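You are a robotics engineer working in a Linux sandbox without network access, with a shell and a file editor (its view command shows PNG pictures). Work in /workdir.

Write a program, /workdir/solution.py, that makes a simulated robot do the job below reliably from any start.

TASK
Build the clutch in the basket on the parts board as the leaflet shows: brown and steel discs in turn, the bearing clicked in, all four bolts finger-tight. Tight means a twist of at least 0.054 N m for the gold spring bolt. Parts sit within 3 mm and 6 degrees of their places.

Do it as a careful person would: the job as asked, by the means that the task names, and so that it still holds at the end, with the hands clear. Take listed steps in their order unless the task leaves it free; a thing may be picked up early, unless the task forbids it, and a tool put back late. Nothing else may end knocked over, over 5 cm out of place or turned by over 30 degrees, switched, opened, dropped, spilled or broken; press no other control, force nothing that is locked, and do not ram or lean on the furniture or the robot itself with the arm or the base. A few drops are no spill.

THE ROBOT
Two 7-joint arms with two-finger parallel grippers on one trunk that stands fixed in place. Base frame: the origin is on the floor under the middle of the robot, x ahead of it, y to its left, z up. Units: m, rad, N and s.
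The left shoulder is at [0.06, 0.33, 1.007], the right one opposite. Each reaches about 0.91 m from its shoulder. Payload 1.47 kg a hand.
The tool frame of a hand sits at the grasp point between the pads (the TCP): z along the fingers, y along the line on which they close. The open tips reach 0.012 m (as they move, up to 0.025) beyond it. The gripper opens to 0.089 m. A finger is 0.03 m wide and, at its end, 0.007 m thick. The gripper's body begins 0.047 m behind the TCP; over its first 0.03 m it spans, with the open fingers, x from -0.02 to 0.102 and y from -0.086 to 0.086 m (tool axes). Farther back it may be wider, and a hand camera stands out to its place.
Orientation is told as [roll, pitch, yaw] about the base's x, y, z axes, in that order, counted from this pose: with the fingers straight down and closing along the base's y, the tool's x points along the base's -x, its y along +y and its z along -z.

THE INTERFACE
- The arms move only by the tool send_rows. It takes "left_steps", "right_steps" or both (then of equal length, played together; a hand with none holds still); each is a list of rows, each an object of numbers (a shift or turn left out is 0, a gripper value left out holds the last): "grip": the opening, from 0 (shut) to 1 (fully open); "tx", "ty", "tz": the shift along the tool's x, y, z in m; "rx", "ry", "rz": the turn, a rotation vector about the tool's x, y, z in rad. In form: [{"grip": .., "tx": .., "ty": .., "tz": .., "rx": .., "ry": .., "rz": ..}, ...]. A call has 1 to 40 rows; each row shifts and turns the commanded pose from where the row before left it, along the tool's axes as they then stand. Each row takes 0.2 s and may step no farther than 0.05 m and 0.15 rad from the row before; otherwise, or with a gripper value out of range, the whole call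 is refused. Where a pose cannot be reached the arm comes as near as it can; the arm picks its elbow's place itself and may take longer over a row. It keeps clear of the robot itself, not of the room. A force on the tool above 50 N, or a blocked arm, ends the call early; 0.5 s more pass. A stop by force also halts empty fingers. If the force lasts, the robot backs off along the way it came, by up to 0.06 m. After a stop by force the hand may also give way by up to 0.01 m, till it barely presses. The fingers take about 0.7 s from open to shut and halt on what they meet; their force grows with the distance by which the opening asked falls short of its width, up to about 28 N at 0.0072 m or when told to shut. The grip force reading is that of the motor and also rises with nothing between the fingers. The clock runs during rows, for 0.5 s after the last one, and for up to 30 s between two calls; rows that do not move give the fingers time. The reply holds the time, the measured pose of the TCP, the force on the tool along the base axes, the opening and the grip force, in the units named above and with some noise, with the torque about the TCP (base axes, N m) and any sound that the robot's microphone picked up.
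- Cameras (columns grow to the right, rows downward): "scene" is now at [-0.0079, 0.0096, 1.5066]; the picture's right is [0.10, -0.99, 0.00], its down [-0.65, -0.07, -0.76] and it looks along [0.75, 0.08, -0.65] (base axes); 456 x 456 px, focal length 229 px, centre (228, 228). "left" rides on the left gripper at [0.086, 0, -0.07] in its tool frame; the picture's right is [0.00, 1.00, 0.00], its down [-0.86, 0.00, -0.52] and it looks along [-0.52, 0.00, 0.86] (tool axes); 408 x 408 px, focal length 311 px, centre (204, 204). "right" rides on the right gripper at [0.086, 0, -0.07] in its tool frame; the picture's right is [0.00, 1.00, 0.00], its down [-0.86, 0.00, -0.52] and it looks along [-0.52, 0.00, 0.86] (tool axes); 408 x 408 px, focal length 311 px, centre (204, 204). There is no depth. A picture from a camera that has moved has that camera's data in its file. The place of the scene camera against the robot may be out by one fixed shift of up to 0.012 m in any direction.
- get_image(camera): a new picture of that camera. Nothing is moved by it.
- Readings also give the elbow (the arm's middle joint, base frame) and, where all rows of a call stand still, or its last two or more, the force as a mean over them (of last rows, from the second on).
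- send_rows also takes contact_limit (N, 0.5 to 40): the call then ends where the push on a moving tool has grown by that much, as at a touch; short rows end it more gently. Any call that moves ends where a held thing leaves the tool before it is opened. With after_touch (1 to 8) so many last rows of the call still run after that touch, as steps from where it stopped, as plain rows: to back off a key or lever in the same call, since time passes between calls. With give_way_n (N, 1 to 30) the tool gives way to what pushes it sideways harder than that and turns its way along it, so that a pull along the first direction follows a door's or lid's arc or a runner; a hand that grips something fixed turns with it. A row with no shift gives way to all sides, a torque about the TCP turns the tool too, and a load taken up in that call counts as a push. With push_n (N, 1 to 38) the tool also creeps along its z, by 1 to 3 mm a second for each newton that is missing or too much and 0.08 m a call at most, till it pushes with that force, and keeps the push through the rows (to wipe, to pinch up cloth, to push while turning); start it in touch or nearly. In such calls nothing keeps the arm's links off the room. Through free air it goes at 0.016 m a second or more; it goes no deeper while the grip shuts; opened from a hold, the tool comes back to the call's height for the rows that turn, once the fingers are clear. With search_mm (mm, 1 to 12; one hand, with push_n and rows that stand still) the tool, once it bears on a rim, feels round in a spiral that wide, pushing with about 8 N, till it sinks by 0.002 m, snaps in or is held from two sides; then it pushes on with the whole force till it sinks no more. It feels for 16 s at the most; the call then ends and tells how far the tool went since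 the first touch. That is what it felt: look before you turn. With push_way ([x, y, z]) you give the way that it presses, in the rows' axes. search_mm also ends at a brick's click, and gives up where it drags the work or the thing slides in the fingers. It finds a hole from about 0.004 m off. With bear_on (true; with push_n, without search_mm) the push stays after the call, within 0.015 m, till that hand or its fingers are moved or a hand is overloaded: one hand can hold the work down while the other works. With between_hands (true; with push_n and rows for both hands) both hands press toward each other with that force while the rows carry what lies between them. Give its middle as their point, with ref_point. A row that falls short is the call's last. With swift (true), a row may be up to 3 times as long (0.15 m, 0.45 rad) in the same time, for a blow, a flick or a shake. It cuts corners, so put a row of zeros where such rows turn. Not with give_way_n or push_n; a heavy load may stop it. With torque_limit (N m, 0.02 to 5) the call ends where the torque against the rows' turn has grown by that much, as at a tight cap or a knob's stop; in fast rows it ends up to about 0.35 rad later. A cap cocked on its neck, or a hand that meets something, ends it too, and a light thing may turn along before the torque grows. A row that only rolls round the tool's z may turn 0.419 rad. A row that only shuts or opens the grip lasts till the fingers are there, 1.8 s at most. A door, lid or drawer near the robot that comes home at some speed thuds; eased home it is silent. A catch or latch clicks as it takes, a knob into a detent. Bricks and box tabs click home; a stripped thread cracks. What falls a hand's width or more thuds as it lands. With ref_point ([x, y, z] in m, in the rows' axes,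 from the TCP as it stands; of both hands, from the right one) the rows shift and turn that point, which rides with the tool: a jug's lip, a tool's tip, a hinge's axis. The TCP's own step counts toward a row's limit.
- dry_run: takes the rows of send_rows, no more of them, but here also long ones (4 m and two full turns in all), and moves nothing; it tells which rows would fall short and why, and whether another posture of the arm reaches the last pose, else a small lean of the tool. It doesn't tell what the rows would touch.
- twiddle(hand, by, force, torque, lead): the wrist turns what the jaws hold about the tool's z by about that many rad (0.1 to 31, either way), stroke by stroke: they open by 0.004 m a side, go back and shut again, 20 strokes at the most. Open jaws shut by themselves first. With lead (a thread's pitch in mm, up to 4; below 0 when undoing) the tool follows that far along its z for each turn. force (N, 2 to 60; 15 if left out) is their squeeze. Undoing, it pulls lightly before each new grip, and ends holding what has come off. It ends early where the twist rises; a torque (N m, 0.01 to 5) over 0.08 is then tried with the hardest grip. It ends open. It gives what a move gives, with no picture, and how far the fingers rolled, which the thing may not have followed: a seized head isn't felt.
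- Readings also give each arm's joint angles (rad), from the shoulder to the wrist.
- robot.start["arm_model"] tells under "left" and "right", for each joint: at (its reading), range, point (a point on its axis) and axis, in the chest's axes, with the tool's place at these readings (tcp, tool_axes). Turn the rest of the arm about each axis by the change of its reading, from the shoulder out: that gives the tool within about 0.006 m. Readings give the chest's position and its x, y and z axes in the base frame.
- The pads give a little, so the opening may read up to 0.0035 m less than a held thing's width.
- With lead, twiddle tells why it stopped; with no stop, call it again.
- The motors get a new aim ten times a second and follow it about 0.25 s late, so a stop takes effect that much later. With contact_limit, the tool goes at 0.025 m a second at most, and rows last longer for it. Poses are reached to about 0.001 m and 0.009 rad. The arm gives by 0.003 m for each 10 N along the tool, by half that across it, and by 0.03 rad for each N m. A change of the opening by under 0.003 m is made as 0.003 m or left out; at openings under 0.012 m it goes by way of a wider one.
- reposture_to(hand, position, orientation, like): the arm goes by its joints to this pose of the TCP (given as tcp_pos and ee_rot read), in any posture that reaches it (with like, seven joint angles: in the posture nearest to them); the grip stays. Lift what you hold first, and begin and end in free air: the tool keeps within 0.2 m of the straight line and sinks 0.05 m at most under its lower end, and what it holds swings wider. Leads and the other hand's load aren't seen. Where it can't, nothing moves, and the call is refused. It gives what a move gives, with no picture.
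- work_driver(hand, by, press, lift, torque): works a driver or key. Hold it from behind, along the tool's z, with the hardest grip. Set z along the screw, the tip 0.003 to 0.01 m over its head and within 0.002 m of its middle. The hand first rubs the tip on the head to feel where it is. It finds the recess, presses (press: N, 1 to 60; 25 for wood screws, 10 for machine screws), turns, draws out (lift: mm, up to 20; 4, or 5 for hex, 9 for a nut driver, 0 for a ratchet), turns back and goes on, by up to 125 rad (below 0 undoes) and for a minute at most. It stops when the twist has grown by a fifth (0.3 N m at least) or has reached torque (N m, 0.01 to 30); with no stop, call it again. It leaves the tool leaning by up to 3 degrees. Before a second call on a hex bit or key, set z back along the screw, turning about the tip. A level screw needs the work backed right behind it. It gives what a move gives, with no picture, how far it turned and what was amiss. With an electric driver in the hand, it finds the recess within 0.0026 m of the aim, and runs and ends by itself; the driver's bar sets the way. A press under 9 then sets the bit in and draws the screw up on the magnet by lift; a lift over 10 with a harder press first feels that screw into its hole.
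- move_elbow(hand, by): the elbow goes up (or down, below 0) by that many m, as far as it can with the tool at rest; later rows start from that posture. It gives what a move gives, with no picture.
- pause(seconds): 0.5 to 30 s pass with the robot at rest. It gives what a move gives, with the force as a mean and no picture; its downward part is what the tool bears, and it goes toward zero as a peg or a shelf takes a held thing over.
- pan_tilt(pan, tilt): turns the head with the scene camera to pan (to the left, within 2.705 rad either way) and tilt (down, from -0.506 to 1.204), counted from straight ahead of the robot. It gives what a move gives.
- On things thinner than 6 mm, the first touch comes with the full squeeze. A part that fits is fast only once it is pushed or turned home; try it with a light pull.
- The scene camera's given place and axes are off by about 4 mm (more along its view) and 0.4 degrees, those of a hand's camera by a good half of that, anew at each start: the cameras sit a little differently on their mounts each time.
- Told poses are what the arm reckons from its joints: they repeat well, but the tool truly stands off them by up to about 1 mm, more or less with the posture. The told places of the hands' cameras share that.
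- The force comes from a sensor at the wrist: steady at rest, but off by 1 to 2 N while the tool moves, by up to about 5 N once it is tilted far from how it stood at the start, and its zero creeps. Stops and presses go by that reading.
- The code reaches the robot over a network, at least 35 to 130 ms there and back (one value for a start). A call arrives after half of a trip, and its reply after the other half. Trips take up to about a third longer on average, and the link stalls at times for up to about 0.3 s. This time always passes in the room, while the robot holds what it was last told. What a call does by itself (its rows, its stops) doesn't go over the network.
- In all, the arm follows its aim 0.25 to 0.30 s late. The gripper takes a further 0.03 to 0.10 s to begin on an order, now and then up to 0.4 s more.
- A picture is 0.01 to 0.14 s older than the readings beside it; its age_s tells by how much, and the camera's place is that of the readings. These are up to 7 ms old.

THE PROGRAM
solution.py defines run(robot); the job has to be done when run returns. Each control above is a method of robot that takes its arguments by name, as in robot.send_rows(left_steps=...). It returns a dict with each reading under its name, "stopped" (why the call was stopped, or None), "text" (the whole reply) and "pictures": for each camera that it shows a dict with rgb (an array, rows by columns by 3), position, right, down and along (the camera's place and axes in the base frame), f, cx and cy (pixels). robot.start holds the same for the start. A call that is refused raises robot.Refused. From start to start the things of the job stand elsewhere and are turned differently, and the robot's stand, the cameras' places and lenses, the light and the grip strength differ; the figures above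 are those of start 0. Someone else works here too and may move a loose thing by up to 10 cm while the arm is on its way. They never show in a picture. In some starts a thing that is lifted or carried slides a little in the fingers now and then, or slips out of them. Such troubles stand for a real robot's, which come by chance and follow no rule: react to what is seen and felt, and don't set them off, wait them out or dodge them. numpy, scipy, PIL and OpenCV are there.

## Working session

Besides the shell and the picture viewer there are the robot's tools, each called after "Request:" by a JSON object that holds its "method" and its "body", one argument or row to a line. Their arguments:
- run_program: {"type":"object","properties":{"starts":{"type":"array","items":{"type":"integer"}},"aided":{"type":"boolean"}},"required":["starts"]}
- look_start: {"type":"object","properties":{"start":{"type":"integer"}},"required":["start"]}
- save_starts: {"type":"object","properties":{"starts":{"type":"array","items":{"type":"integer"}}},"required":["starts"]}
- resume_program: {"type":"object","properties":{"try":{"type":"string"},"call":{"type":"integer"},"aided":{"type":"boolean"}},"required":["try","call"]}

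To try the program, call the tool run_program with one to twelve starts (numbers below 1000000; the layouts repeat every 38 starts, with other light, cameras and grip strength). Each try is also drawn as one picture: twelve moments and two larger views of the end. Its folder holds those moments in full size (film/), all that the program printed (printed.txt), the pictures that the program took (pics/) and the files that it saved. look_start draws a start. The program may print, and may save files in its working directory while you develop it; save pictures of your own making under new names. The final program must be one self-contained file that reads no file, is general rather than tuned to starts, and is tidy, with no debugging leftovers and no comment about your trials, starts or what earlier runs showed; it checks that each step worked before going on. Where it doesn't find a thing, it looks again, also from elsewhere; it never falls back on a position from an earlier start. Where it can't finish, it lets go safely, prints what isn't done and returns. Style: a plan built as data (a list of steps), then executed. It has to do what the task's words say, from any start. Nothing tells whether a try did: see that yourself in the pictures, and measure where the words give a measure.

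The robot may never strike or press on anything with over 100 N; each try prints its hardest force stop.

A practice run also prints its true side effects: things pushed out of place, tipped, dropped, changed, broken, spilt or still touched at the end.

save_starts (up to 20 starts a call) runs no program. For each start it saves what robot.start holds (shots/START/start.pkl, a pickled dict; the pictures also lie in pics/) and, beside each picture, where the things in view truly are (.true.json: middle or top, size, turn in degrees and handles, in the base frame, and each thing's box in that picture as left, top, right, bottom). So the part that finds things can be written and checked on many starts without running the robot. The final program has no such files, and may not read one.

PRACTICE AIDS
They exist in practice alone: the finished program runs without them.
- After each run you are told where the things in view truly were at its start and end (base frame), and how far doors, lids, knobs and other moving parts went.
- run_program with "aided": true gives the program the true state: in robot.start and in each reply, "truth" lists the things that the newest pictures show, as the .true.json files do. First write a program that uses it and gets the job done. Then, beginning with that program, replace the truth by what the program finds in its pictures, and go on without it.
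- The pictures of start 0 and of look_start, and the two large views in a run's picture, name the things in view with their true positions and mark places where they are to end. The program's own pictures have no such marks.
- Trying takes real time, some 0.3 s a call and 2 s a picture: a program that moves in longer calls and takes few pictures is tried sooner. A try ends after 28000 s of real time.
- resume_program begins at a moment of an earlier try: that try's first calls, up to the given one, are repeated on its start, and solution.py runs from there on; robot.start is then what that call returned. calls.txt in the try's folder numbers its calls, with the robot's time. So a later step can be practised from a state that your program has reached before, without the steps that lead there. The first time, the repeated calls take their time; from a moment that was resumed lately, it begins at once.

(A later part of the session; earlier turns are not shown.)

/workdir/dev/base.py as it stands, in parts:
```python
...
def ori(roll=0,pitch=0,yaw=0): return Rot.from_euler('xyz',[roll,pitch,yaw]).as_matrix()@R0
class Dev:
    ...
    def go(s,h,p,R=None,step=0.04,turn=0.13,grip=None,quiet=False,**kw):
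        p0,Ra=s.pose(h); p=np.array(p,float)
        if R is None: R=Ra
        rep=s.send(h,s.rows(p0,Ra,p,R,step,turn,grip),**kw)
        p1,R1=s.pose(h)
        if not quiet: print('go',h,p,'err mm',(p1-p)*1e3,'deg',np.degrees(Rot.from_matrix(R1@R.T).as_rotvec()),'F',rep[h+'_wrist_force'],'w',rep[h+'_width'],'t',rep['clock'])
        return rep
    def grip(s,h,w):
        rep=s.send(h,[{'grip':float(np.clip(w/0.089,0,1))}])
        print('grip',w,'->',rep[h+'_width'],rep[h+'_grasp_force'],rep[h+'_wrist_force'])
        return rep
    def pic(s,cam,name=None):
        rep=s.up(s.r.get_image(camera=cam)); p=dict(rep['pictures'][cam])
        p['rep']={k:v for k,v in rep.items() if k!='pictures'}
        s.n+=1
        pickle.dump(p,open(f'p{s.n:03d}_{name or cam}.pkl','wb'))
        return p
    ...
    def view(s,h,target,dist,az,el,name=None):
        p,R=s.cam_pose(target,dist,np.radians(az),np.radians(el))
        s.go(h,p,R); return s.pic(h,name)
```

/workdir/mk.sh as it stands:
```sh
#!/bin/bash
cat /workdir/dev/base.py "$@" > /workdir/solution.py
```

View /workdir/v/a.png

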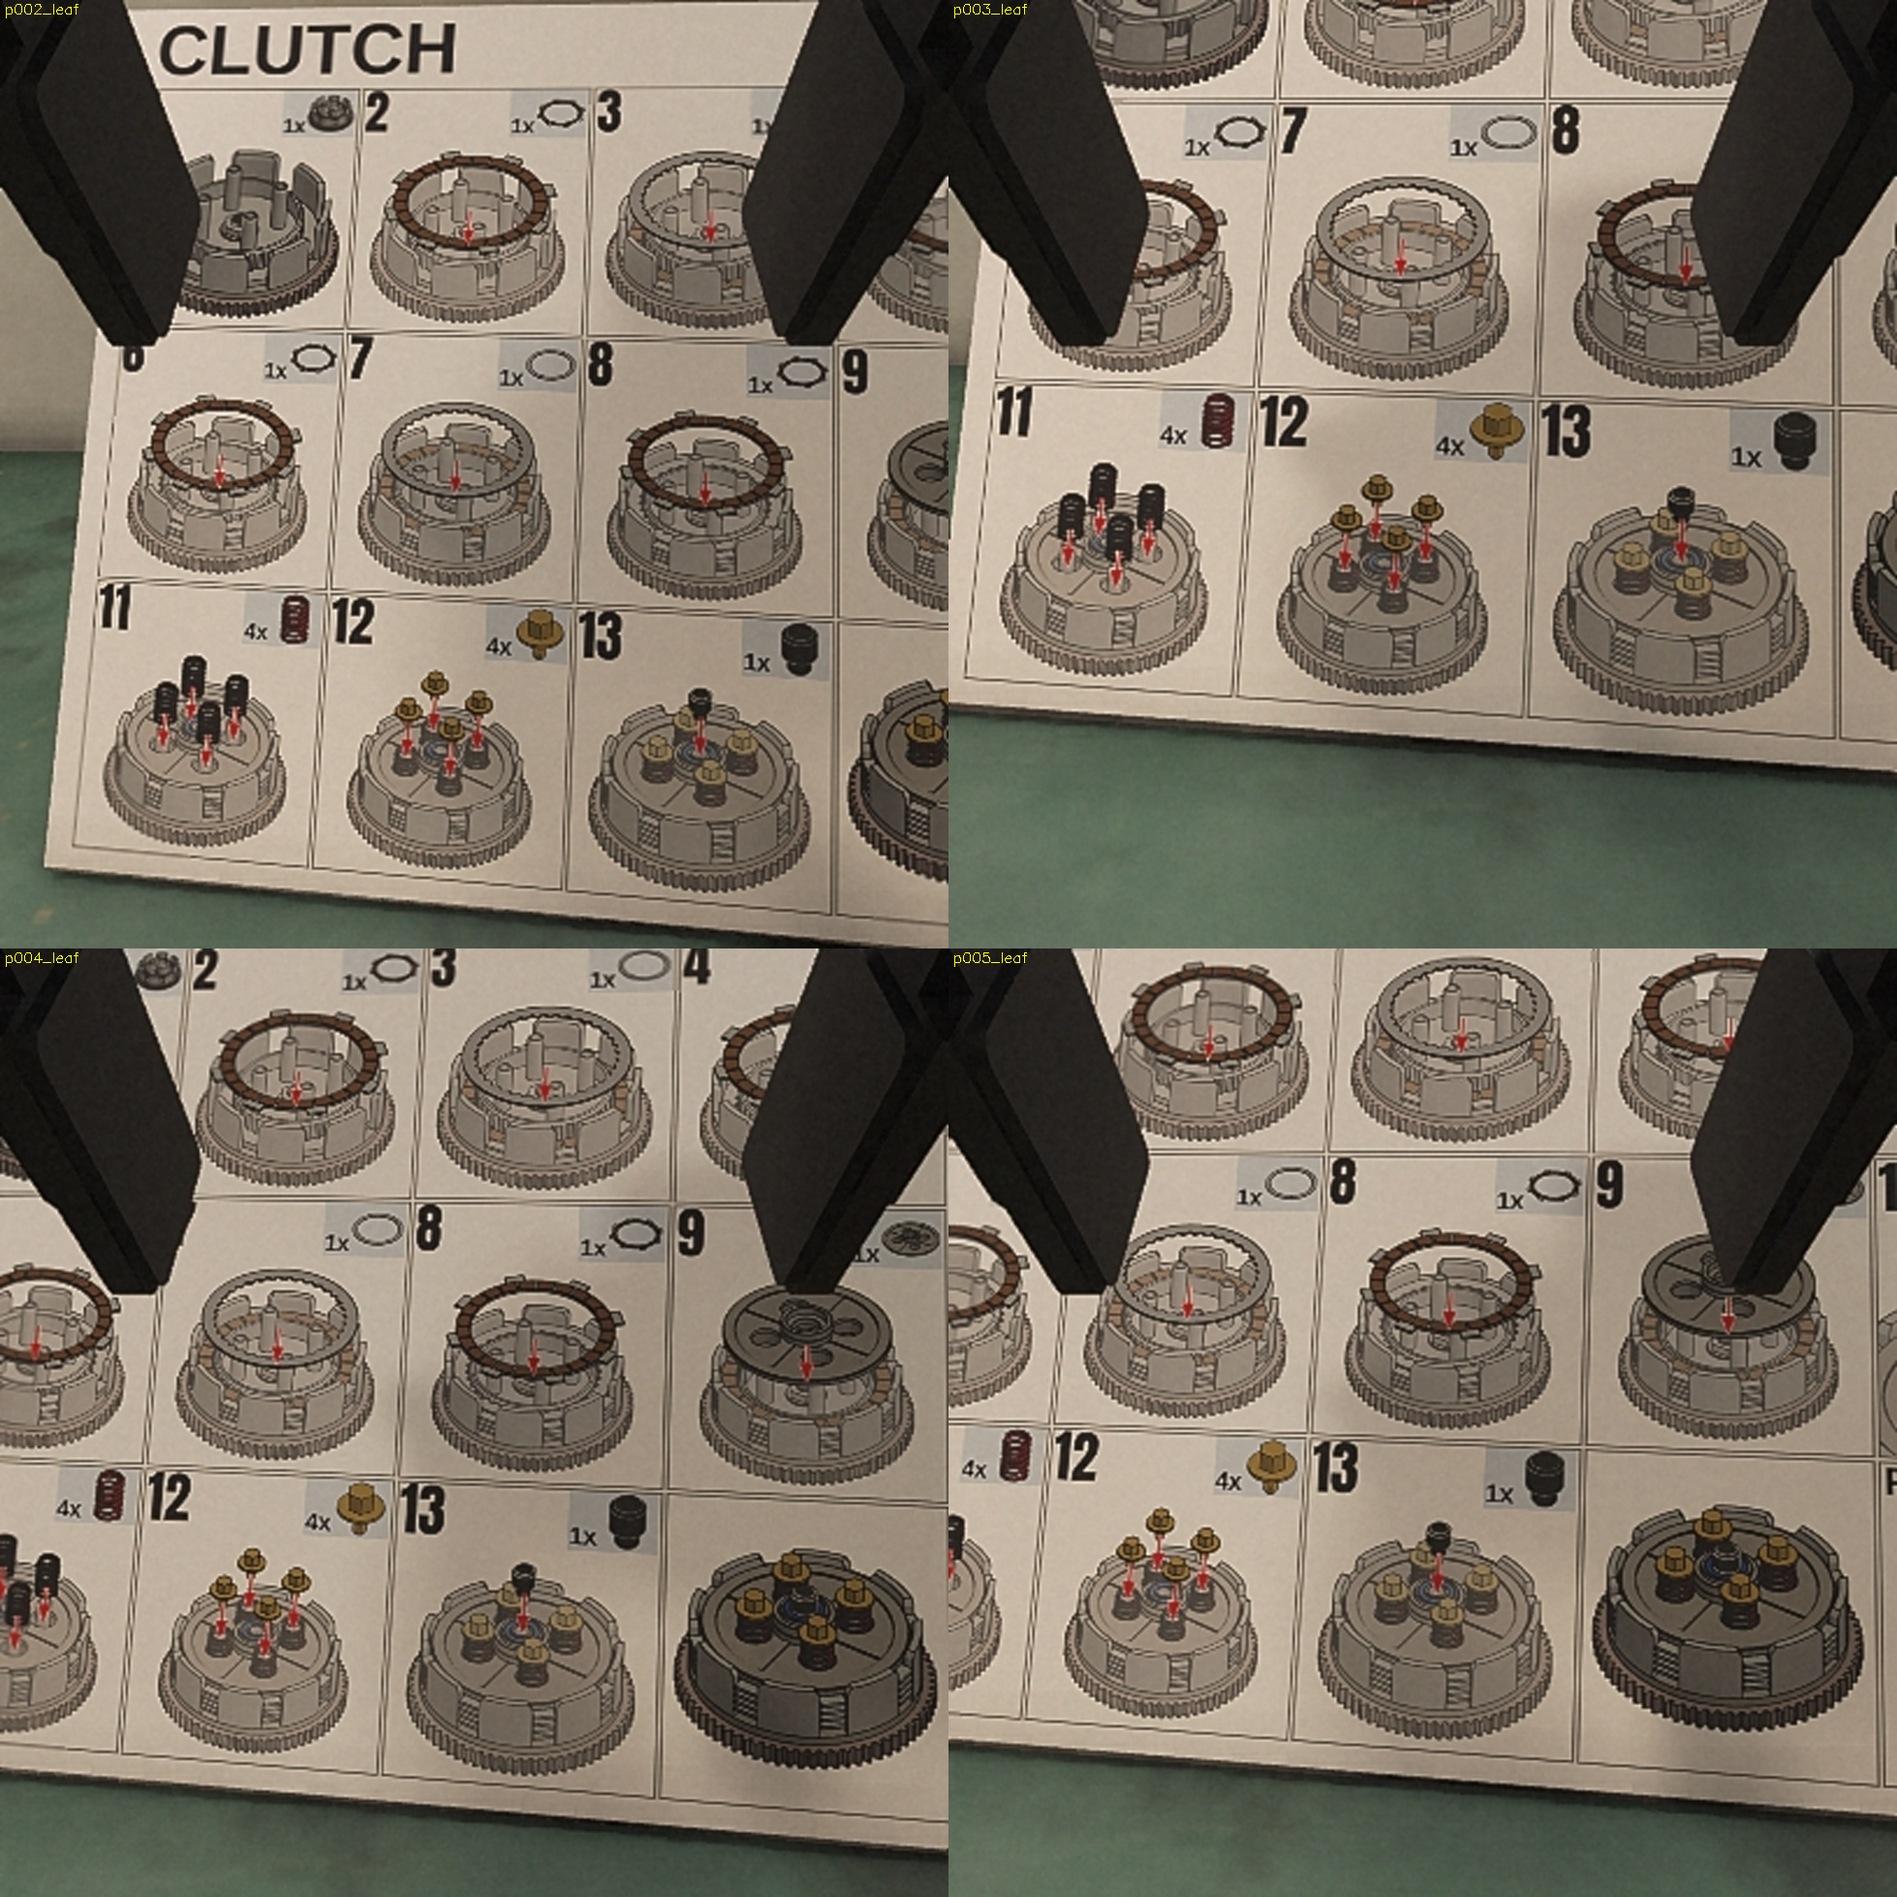

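View /workdir/v/b.png

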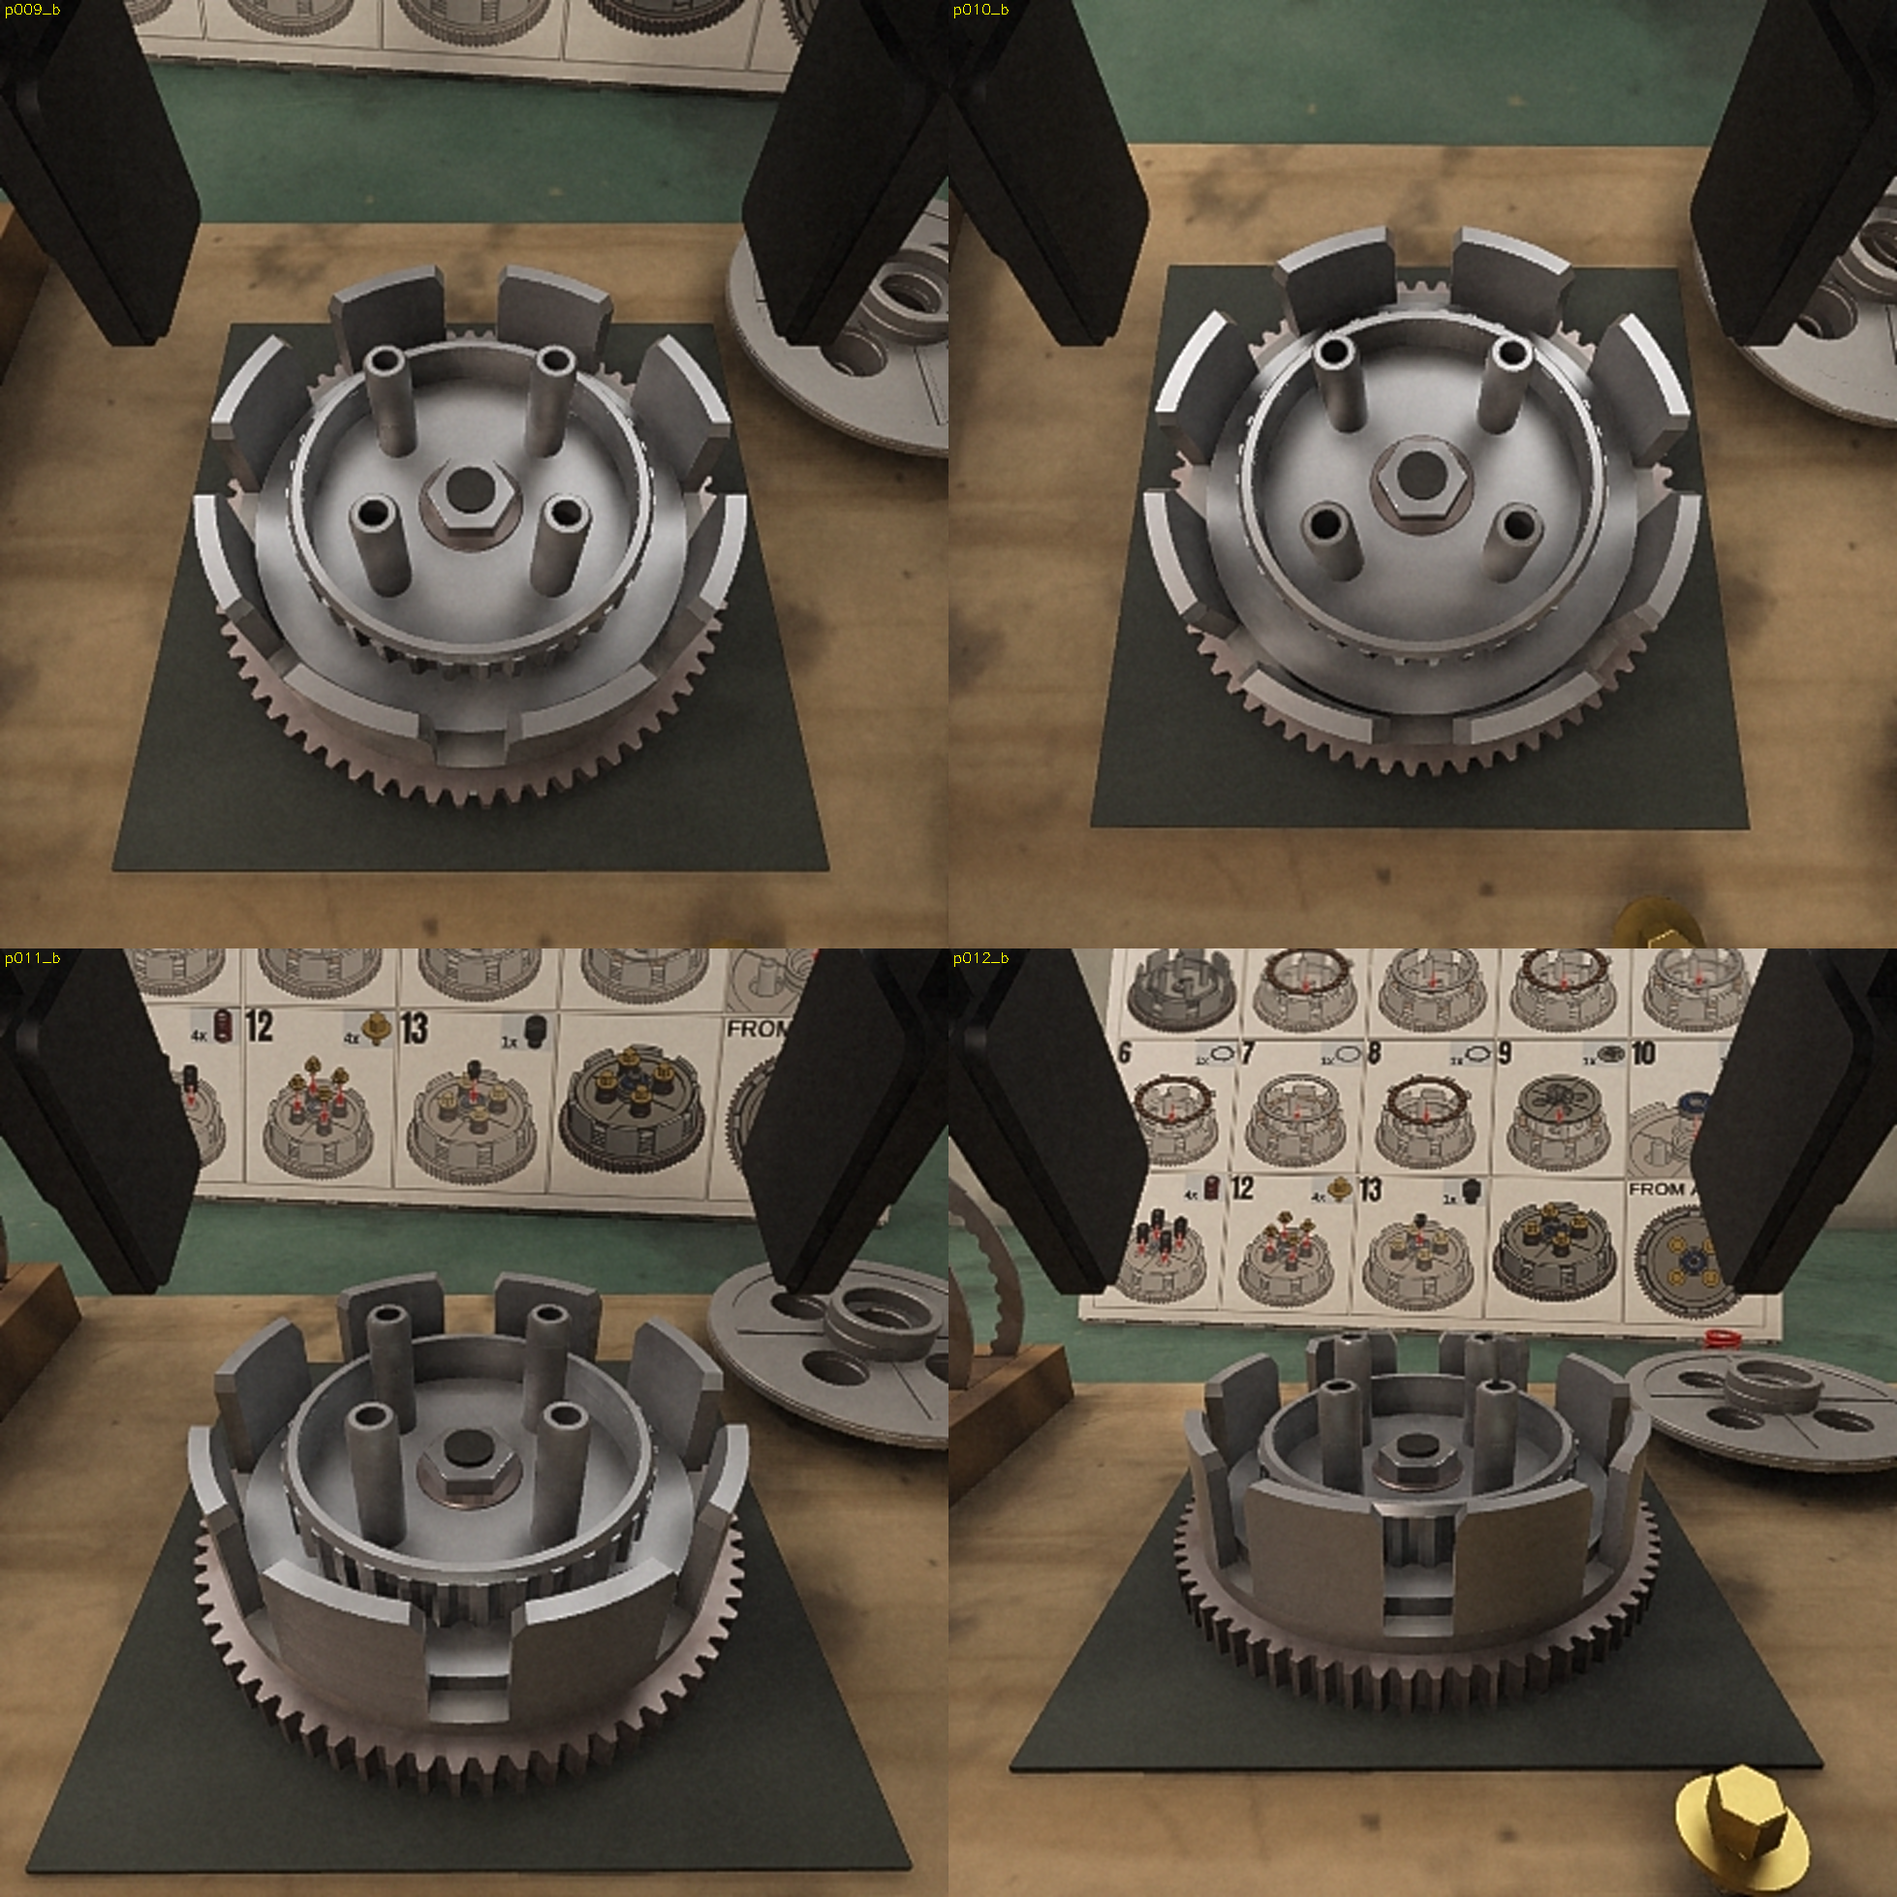

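View /workdir/v/c.png

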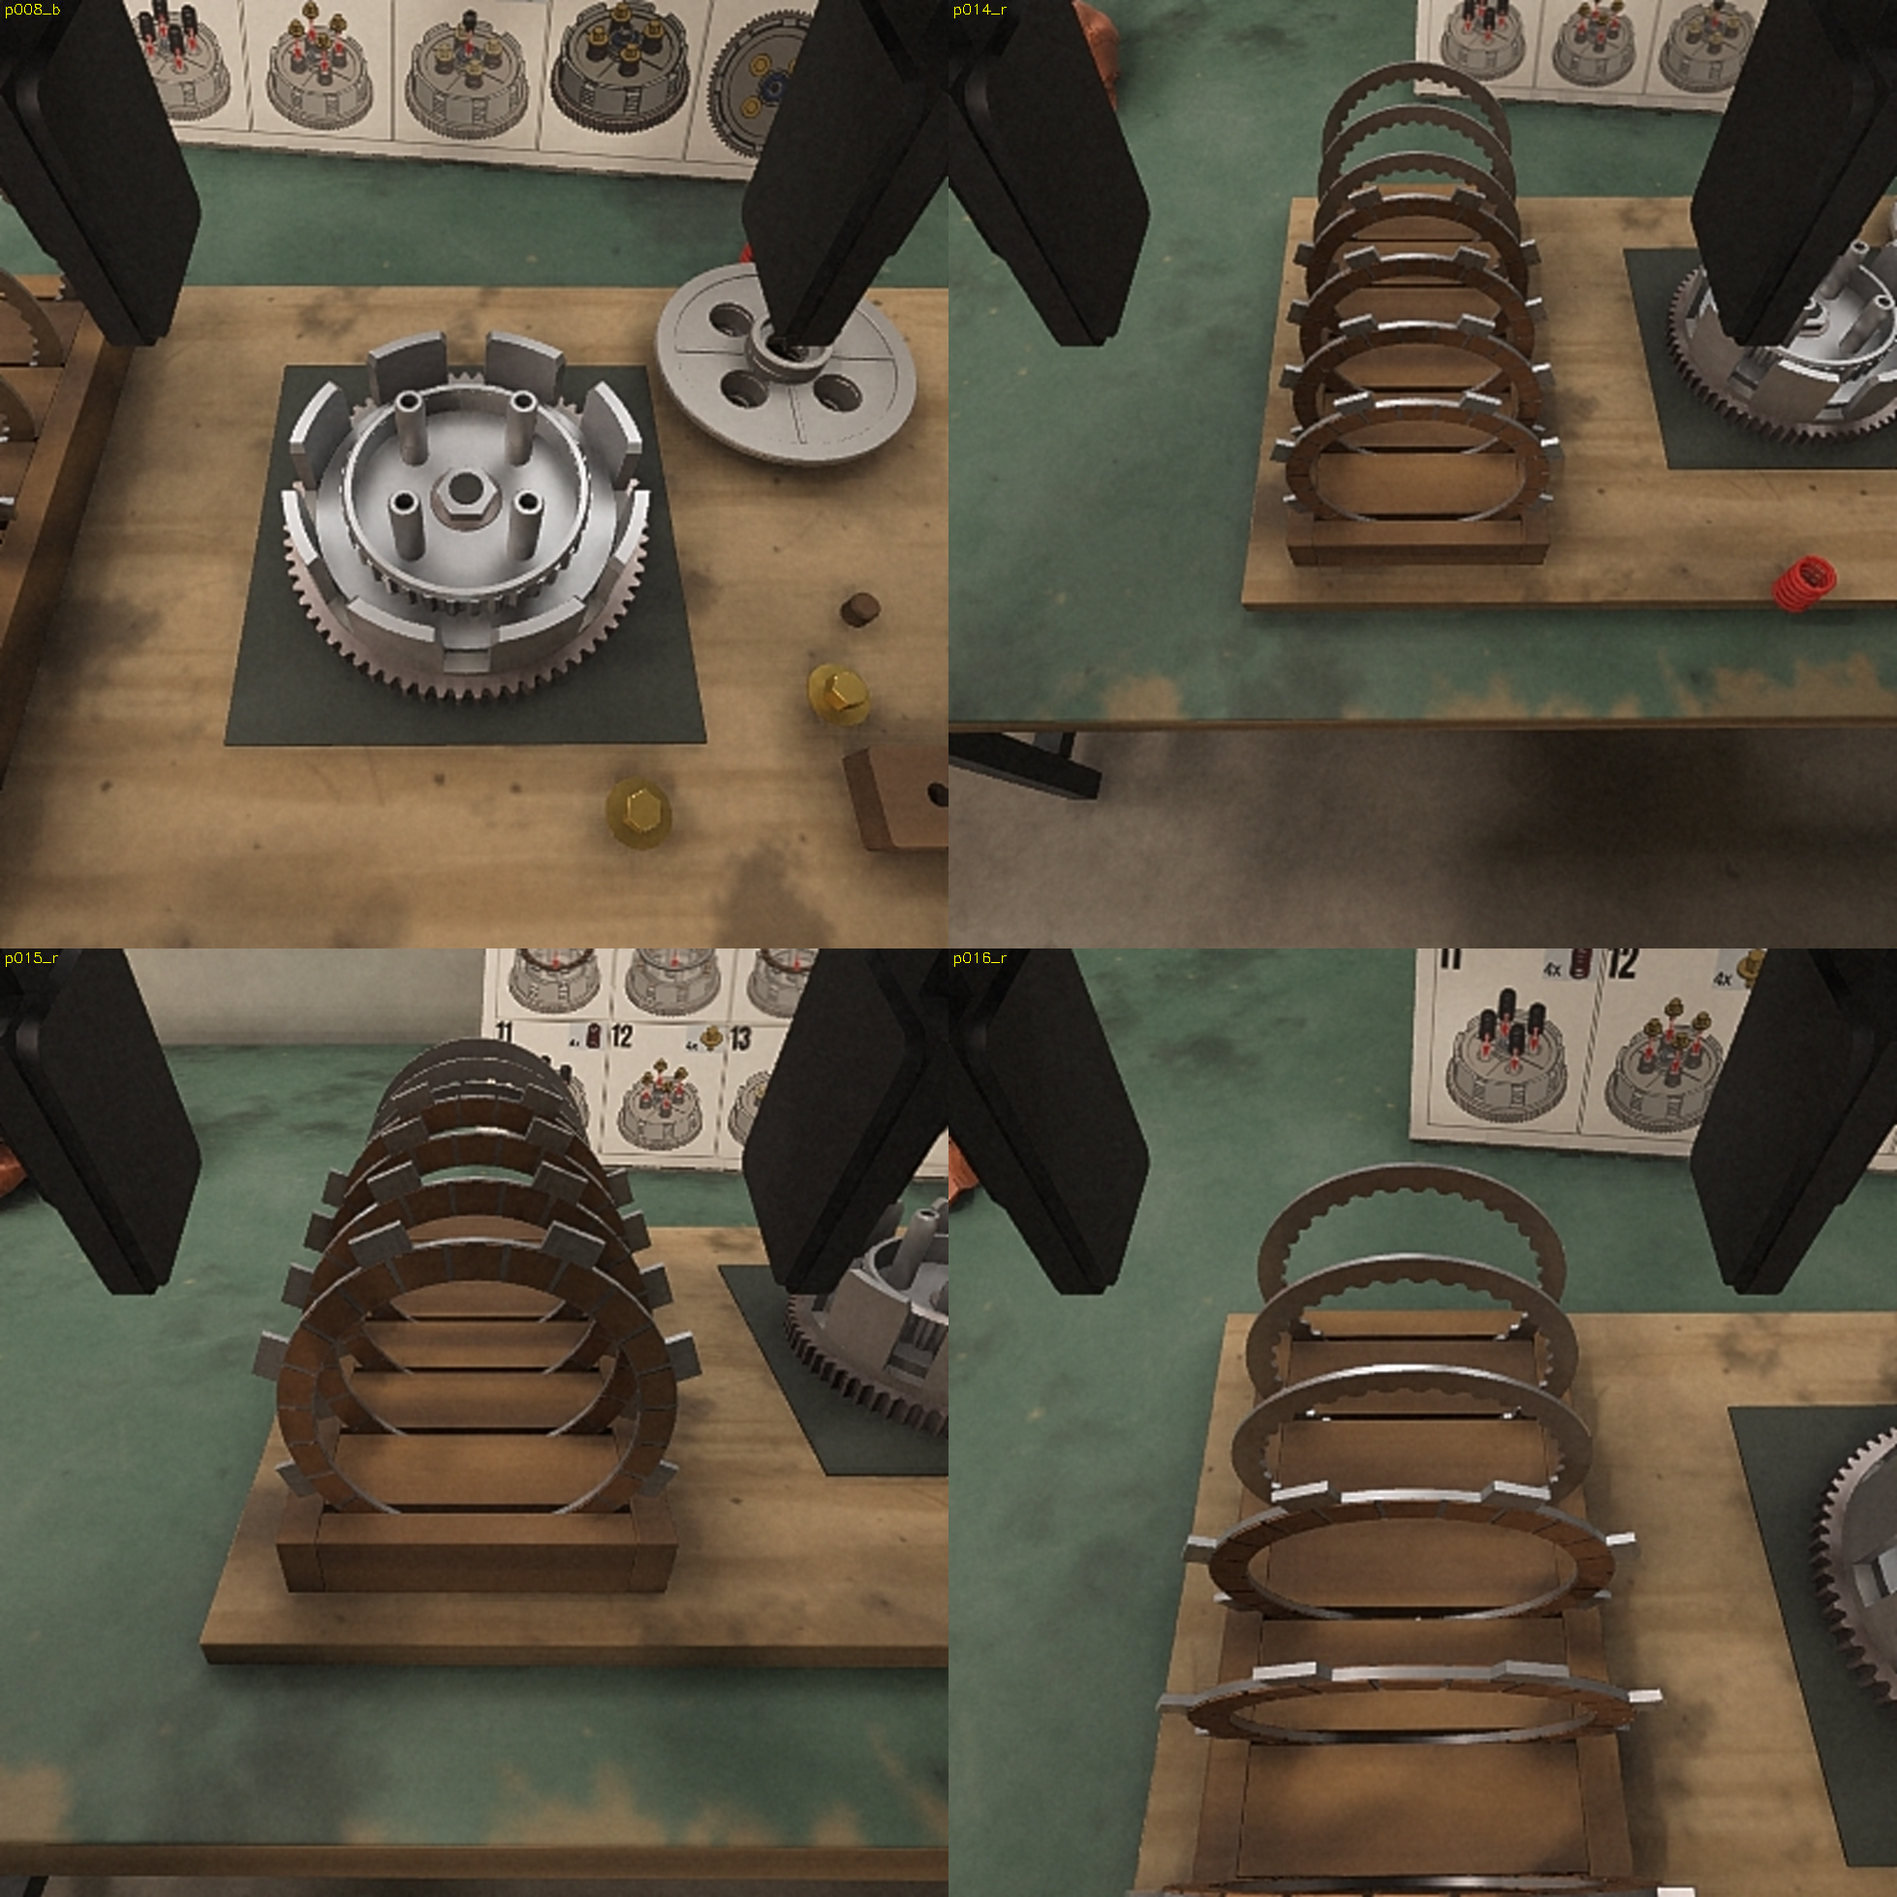

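```bash
cd /workdir; cat > tri.py <<'E'
import numpy as np, pickle, glob, cv2
np.set_printoptions(precision=4, suppress=True, linewidth=200)
def load(run,n):
    return pickle.load(open(glob.glob(f'runs/{run}*/p{n:03d}_*.pkl')[0],'rb'))
def ray(p,u,v):
    d=np.array(p['along'])+np.array(p['right'])*(u-p['cx'])/p['f']+np.array(p['down'])*(v-p['cy'])/p['f']
    return np.array(p['position']),d/np.linalg.norm(d)
def disp(p,x,y,T=966):
    x%=T;y%=T
    return ray(p,408-(x+.5)/T*408,408-(y+.5)/T*408)
def tri(rays):
    A=np.zeros((3,3));b=np.zeros(3)
    for o,d in rays:
        M=np.eye(3)-np.outer(d,d);A+=M;b+=M@o
    X=np.linalg.solve(A,b)
    return X,[round(float(np.linalg.norm(np.cross(X-o,d))*1e3),2) for o,d in rays]
def onz(r,z): o,d=r; return o+d*(z-o[2])/d[2]
def onx(r,x): o,d=r; return o+d*(x-o[0])/d[0]
def proj(p,X):
    X=np.atleast_2d(X)-np.array(p['position'])
    z=X@np.array(p['along'])
    return np.stack([p['cx']+p['f']*(X@np.array(p['right']))/z,p['cy']+p['f']*(X@np.array(p['down']))/z],1)
E
python3 -c "
from tri import *
P=[load('004',n) for n in (9,10,11,12)]
B=np.array([.675,.14,0])
def t(name,pts):
    X,e=tri([disp(p,*q) for p,q in zip(P,pts) if q]); r=X-B
    print(name,r,'r %.4f a %.1f'%(np.hypot(*r[:2]),np.degrees(np.arctan2(r[1],r[0]))),e)
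t('post FL',[(392,367),(1359,358),(396,1337),(1376,1361)])
t('post FR',[(566,367),(1541,359),(560,1337),(1510,1361)])
t('post NL',[(380,521),(1350,533),(377,1441),(1363,1411)])
t('post NR',[(576,522),(1547,534),(576,1442),(1526,1411)])
t('shaft',[(479,498),(1448,484),(478,1473),(1444,1471)])
t('mat NL',[(114,886),(1111,842),(27,1903),(1029,1800)])
t('mat NR',[(845,887),(1782,844),(928,1900),(1857,1797)])
t('wall near slot L outer top',[(425,751),(1396,757),(417,1656),(1395,1537)])
t('wall near slot R outer top',[(532,751),(1498,757),(539,1656),(1494,1537)])
t('wall near slot L inner top',[(428,727),(1397,734),(417,1632),(1395,1526)])
t('slot bottom L',[(443,779),None,(438,1752),(1409,1665)])
t('slot bottom R',[(514,779),None,(518,1752),(1479,1665)])
t('hub top near outer',[(479,676),(1448,667),(478,1610),(1444,1539)])
t('hub top far outer',[(480,346),(1449,314),(478,1360),(1444,1400)])
t('flange near',[(479,744),(1448,728),(478,1707),(1444,1627)])
Q=[load('004',n) for n in (14,15,16)]
for nm,q in [('tabL outer',(410,1242)),('tabL outer2',(357,1257)),('tabL in',(417,1268)),('top',(486,1268)),('top in',(486,1303)),('left',(282,1420)),('left in',(318,1420)),('tab2 out',(267,1358)),('tab2 outb',(257,1398))]:
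    X=onx(disp(Q[1],*q),0.5555)-[0,.348,.81]; print(nm,X,np.hypot(X[1],X[2]))
print(tri([disp(Q[0],1313,556),disp(Q[1],283,1573)]),tri([disp(Q[0],1578,556),disp(Q[1],690,1573)]))
print(tri([disp(Q[0],1265,616),disp(Q[1],204,1675)]))
for nm,q in [('top',(1438,1187)),('in',(1438,1205)),('tooth',(1430,1213)),('left',(1281,1290))]:
    X=onx(disp(Q[2],*q),0.772)-[0,.348,.805]; print(nm,X,np.hypot(X[1],X[2]))
for t in P[0]['rep']['truth']: print(t)
"
```

```text
post FL [0.019  0.0213 0.8083] r 0.0285 a 48.3 [0.25, 0.3, 0.31, 0.3]
post FR [ 0.0189 -0.0172  0.8084] r 0.0256 a -42.2 [0.26, 0.59, 0.2, 0.54]
post NL [-0.0194  0.0212  0.8085] r 0.0288 a 132.5 [0.16, 0.26, 0.32, 0.17]
post NR [-0.0194 -0.0173  0.8084] r 0.0260 a -138.2 [0.17, 0.32, 0.23, 0.06]
shaft [-0.0005  0.0021  0.7831] r 0.0021 a 104.3 [0.06, 0.19, 0.27, 0.16]
mat NL [-0.0814  0.082   0.7529] r 0.1156 a 134.8 [0.09, 0.24, 0.38, 0.34]
mat NR [-0.0808 -0.0785  0.7527] r 0.1127 a -135.8 [0.09, 0.49, 0.3, 0.21]
wall near slot L outer top [-0.0608  0.0114  0.7988] r 0.0618 a 169.4 [0.25, 0.03, 0.38, 0.25]
wall near slot R outer top [-0.0607 -0.0079  0.7987] r 0.0612 a -172.6 [0.18, 0.18, 0.45, 0.41]
wall near slot L inner top [-0.0566  0.0114  0.7989] r 0.0577 a 168.6 [0.58, 0.13, 0.37, 0.35]
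slot bottom L [-0.061   0.0094  0.7679] r 0.0618 a 171.2 [0.11, 0.09, 0.09]
slot bottom R [-0.061  -0.0055  0.7679] r 0.0612 a -174.8 [0.23, 0.07, 0.19]
hub top near outer [-0.0436  0.0018  0.7877] r 0.0436 a 177.6 [0.56, 0.55, 0.11, 0.29]
hub top far outer [0.043  0.0022 0.7869] r 0.0430 a 2.9 [0.21, 0.3, 0.32, 0.18]
flange near [-0.055   0.0018  0.7731] r 0.0550 a 178.1 [0.23, 0.42, 0.19, 0.26]
tabL outer [0.5555 0.0182 0.0591] 0.06185499305049964
tabL outer2 [0.5555 0.0302 0.0556] 0.06325026416589613
tabL in [0.5555 0.0171 0.0529] 0.05560955699581456
top [0.5555 0.0016 0.053 ] 0.052982930997922735
top in [0.5555 0.0016 0.0441] 0.04416560948512794
left [0.5555 0.0553 0.0093] 0.05603453344022441
left in [0.5555 0.0458 0.0094] 0.04670771982438082
tab2 out [0.5555 0.0555 0.0288] 0.062467958303971075
tab2 outb [0.5555 0.0604 0.0165] 0.06261206652817915
(array([0.5411, 0.4081, 0.7746]), [0.19, 0.19]) (array([0.5391, 0.2923, 0.7781]), [0.16, 0.16])
(array([0.5222, 0.4315, 0.7512]), [0.61, 0.61])
top [0.772  0.0014 0.0533] 0.05329134692575052
in [0.772  0.0014 0.0467] 0.04672561806620808
tooth [0.772  0.0039 0.0437] 0.04384392487350672
left [0.772  0.0548 0.0104] 0.055749286748734216
{'name': 'brown friction disc', 'centre': [0.557, 0.348, 0.81], 'size': [0.121, 0.121, 0.003], 'yaw': -90.0, 'tilt': 90, 'foot_top_z': [0.731, 0.889]}
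{'name': 'steel clutch disc', 'centre': [0.701, 0.348, 0.805], 'size': [0.108, 0.108, 0.002], 'yaw': -90.0, 'tilt': 90, 'foot_top_z': [0.744, 0.867]}
{'name': 'brown friction disc', 'centre': [0.593, 0.348, 0.81], 'size': [0.121, 0.121, 0.003], 'yaw': -90.0, 'tilt': 90, 'foot_top_z': [0.731, 0.889]}
{'name': 'brown friction disc', 'centre': [0.629, 0.348, 0.81], 'size': [0.121, 0.121, 0.003], 'yaw': -90.0, 'tilt': 90, 'foot_top_z': [0.731, 0.889]}
{'name': 'steel clutch disc', 'centre': [0.773, 0.348, 0.805], 'size': [0.108, 0.108, 0.002], 'yaw': -90.0, 'tilt': 90, 'foot_top_z': [0.744, 0.867]}
{'name': 'brown friction disc', 'centre': [0.665, 0.348, 0.81], 'size': [0.121, 0.121, 0.003], 'yaw': -90.0, 'tilt': 90, 'foot_top_z': [0.731, 0.889]}
{'name': 'four-cup pressure plate', 'centre': [0.75, 0.005, 0.765], 'size': [0.108, 0.108, 0.026], 'yaw': -3.0, 'tilt': 0, 'foot_top_z': [0.752, 0.778]}
{'name': 'red clutch spring', 'centre': [0.527, 0.176, 0.766], 'size': [0.018, 0.017, 0.028], 'yaw': -165.0, 'tilt': 0, 'foot_top_z': [0.752, 0.78]}
{'name': 'red clutch spring', 'centre': [0.833, -0.01, 0.754], 'size': [0.018, 0.017, 0.028], 'yaw': 52.0, 'tilt': 0, 'foot_top_z': [0.74, 0.768]}
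{'name': 'red clutch spring', 'centre': [0.725, -0.091, 0.766], 'size': [0.018, 0.017, 0.028], 'yaw': 130.0, 'tilt': 0, 'foot_top_z': [0.752, 0.78]}
{'name': 'red clutch spring', 'centre': [0.608, -0.2, 0.766], 'size': [0.018, 0.017, 0.028], 'yaw': -4.0, 'tilt': 0, 'foot_top_z': [0.752, 0.78]}
{'name': 'black lifter pin', 'centre': [0.767, -0.194, 0.761], 'size': [0.014, 0.014, 0.019], 'yaw': 154.0, 'tilt': 0, 'foot_top_z': [0.752, 0.771]}
{'name': 'gold spring bolt', 'centre': [0.79, -0.124, 0.763], 'size': [0.02, 0.02, 0.022], 'yaw': 39.0, 'tilt': 0, 'foot_top_z': [0.752, 0.774]}
{'name': 'gold spring bolt', 'centre': [0.573, 0.088, 0.763], 'size': [0.02, 0.02, 0.022], 'yaw': 52.0, 'tilt': 0, 'foot_top_z': [0.752, 0.774]}
{'name': 'gold spring bolt', 'centre': [0.608, 0.018, 0.763], 'size': [0.02, 0.02, 0.022], 'yaw': -23.0, 'tilt': 0, 'foot_top_z': [0.752, 0.774]}
{'name': 'gold spring bolt', 'centre': [0.527, -0.157, 0.763], 'size': [0.02, 0.02, 0.022], 'yaw': -134.0, 'tilt': 0, 'foot_top_z': [0.752, 0.774]}
```

```bash
cd /workdir; cat > dev/e2.py <<'E'
def run(robot):
    d=Dev(robot)
    d.go('left',[0.45,0.10,1.02],ori(yaw=-np.pi/2))
    T=np.array([0.45,0.10,1.05])
    d.go('right',[0.45,-0.15,1.05],ori(yaw=np.pi/2))
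    d.view('right',T,0.27,90,10,'g')
    for w in (0.06,0.03,0.0):
        d.grip('left',w); d.pic('right','g'); d.pic('left','own')
    d.view('right',[0.45,0.10,1.01],0.17,90,10,'g')
    d.go('left',[0.45,0.10,1.02],ori(yaw=0))
    d.pic('right','g')
    d.go('left',[0.45,0.35,1.02],ori(yaw=0))
    d.go('right',[0.6,-0.1,1.0],ori(yaw=0.3))
    d.view('right',[1.0,0.03,0.88],0.24,10,25,'leaf')
    d.view('right',[0.75,0.005,0.77],0.17,20,60,'pl')
    d.view('right',[0.75,0.005,0.77],0.17,20,35,'pl')
    d.view('right',[0.829,-0.176,0.745],0.15,0,55,'be')
    d.view('right',[0.79,-0.16,0.76],0.15,0,35,'be')
    d.view('right',[0.527,-0.157,0.76],0.15,0,30,'bo')
    d.view('right',[0.608,-0.2,0.76],0.15,0,30,'sp')
    for w in np.arange(0.08,-0.001,-0.01):
        d.go('right',[0.45,-0.33,0.8],ori(),quiet=True)
        d.grip('right',w)
        rep=d.go('right',[0.45+0.1,-0.33,0.80],ori(),quiet=True)
        rep=d.go('right',[0.55,-0.33,0.775],ori(),quiet=True)
        rep=d.go('right',[0.55,-0.33,0.745],ori(),step=0.001,contact_limit=2.0)
        print(w,rep['right_tcp_pos'][2]-0.74,rep['stopped'])
        d.go('right',[0.55,-0.33,0.80],ori(),quiet=True)
    print(rep['text'])
E
./mk.sh dev/e2.py
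```

```text
(no output)
```

Request:
{"method": "run_program", "body": {
  "starts": [0]
}}

```text
start 0: the program ran to its end; ended at 141 s after 87 calls; force stops 0; side effects: pressed on wall left with the arm or base; picture: runs/005_start0/film.png
truly, at the start (base frame, m): brown friction disc middle [0.557, 0.348, 0.81], turned -90.0 degrees; steel clutch disc middle [0.701, 0.348, 0.805], turned -90.0 degrees; brown friction disc middle [0.593, 0.348, 0.81], turned -90.0 degrees; steel clutch disc middle [0.737, 0.348, 0.805], turned -90.0 degrees; brown friction disc middle [0.629, 0.348, 0.81], turned -90.0 degrees; steel clutch disc middle [0.773, 0.348, 0.805], turned -90.0 degrees; brown friction disc middle [0.665, 0.348, 0.81], turned -90.0 degrees; four-cup pressure plate middle [0.75, 0.005, 0.765], turned -3.0 degrees; red clutch spring middle [0.527, 0.176, 0.766], turned -165.0 degrees; red clutch spring middle [0.833, -0.01, 0.754], turned 52.0 degrees; red clutch spring middle [0.725, -0.091, 0.766], turned 130.0 degrees; red clutch spring middle [0.608, -0.2, 0.766], turned -4.0 degrees; black lifter pin middle [0.767, -0.194, 0.761], turned 154.0 degrees; gold spring bolt middle [0.79, -0.124, 0.763], turned 39.0 degrees; gold spring bolt middle [0.573, 0.088, 0.763], turned 52.0 degrees; gold spring bolt middle [0.608, 0.018, 0.763], turned -23.0 degrees
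truly, at the end (base frame, m): brown friction disc middle [0.557, 0.348, 0.81], turned -90.0 degrees; steel clutch disc middle [0.701, 0.348, 0.805], turned -90.0 degrees; brown friction disc middle [0.593, 0.348, 0.81], turned -90.0 degrees; steel clutch disc middle [0.737, 0.348, 0.805], turned -90.0 degrees; brown friction disc middle [0.629, 0.348, 0.81], turned -90.0 degrees; steel clutch disc middle [0.773, 0.348, 0.805], turned -90.0 degrees; brown friction disc middle [0.665, 0.348, 0.81], turned -90.0 degrees; four-cup pressure plate middle [0.75, 0.005, 0.765], turned -3.0 degrees; red clutch spring middle [0.527, 0.176, 0.766], turned -165.0 degrees; red clutch spring middle [0.725, -0.091, 0.766], turned 130.0 degrees; red clutch spring middle [0.608, -0.2, 0.766], turned -4.0 degrees; black lifter pin middle [0.767, -0.194, 0.761], turned 154.0 degrees; gold spring bolt middle [0.573, 0.088, 0.763], turned 52.0 degrees; gold spring bolt middle [0.608, 0.018, 0.763], turned -23.0 degrees; blue release bearing middle [0.829, -0.176, 0.744], turned 136.0 degrees; clutch parts board middle [0.665, 0.11, 0.758], turned -90.0 degrees
 row's line, as far along as the tool got
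go right [ 0.55  -0.33   0.745] err mm [-0.7 -0.1 20.4] deg [-0.2299 -0.2859 -0.2871] F [0.2, -0.4, 0.4] w 0.0201 t 121.6
0.02000000000000003 0.025399999999999978 stopped in row 12 (right hand): the force on the tool changed by as much as was asked; the commanded pose now lies on the row's line, as far along as the tool got
grip 0.010000000000000037 -> 0.0099 0.0 [0.1, -0.5, 0.0]
STOP stopped in row 12 (right hand): the force on the tool changed by as much as was asked; the commanded pose now lies on the row's line, as far along as the tool got
go right [ 0.55  -0.33   0.745] err mm [-0.5 -0.1 20.3] deg [ 0.1723 -0.4009  0.1152] F [-0.1, -0.3, 0.1] w 0.0099 t 131.2
0.010000000000000037 0.02529999999999999 stopped in row 12 (right hand): the force on the tool changed by as much as was asked; the commanded pose now lies on the row's line, as far along as the tool got
grip 4.163336342344337e-17 -> 0.0 23.1 [-0.1, -0.2, 0.1]
STOP stopped in row 13 (right hand): the force on the tool changed by as much as was asked; the commanded pose now lies on the row's line, as far along as the tool got
go right [ 0.55  -0.33   0.745] err mm [ 0.  -0.2 19.4] deg [-0.4007 -0.116   0.4007] F [0.1, -0.3, 0.6] w 0.0 t 139.7
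4.163336342344337e-17 0.024399999999999977 stopped in row 13 (right hand): the force on the tool changed by as much as was asked; the commanded pose now lies on the row's line, as far along as the tool got
clock: 139.7
left_tcp_pos: [0.4502, 0.3499, 1.019]
left_ee_rot: [0.0, 0.0, -0.004]
left_wrist_force: [0.1, 0.0, 0.4]
left_ft_torque: [0.01, 0.01, -0.01]
left_width: 0.0
left_grasp_force: 22.4
left_joint angles: [2.147, -1.763, -0.686, 2.03, -1.309, 2.442, -2.079]
left_elbow: [0.2489, 0.56, 0.9913]
right_tcp_pos: [0.55, -0.3302, 0.7644]
right_ee_rot: [-0.007, -0.002, 0.007]
right_wrist_force: [0.1, -0.3, 0.6]
right_ft_torque: [0.04, 0.02, -0.01]
right_width: 0.0
right_grasp_force: 22.1
right_joint angles: [2.082, -0.846, -2.004, 2.087, -1.025, 0.929, -2.471]
right_elbow: [0.2161, -0.5111, 1.1848]
right joints allow a turn about the tool's z of: [6.109, -0.698]
chest position: [0.0, -0.0001, 1.0069]
chest axes: [[1.0, 0.0, 0.0], [0.0, 1.0, 0.0], [0.0, 0.0, 1.0]]
head pan, tilt: [0.101, 0.71]
hardest press of base, trunk or arm so far: 60 N
stops so far: 26
stopped in row 13 (right hand): the force on the tool changed by as much as was asked; the commanded pose now lies on the row's line, as far along as the tool got
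```

Request:
{"method": "save_starts", "body": {
  "starts": [38,48,51,76,1000,5007]
}}

```text
shots/38: start.pkl, pics/000_scene.true.json, pics/000_right.true.json, pics/000_left.true.json
shots/48: start.pkl, pics/000_scene.true.json, pics/000_right.true.json, pics/000_left.true.json
shots/51: start.pkl, pics/000_scene.true.json, pics/000_right.true.json, pics/000_left.true.json
shots/76: start.pkl, pics/000_scene.true.json, pics/000_right.true.json, pics/000_left.true.json
shots/1000: start.pkl, pics/000_scene.true.json, pics/000_right.true.json, pics/000_left.true.json
shots/5007: start.pkl, pics/000_scene.true.json, pics/000_right.true.json, pics/000_left.true.json
```

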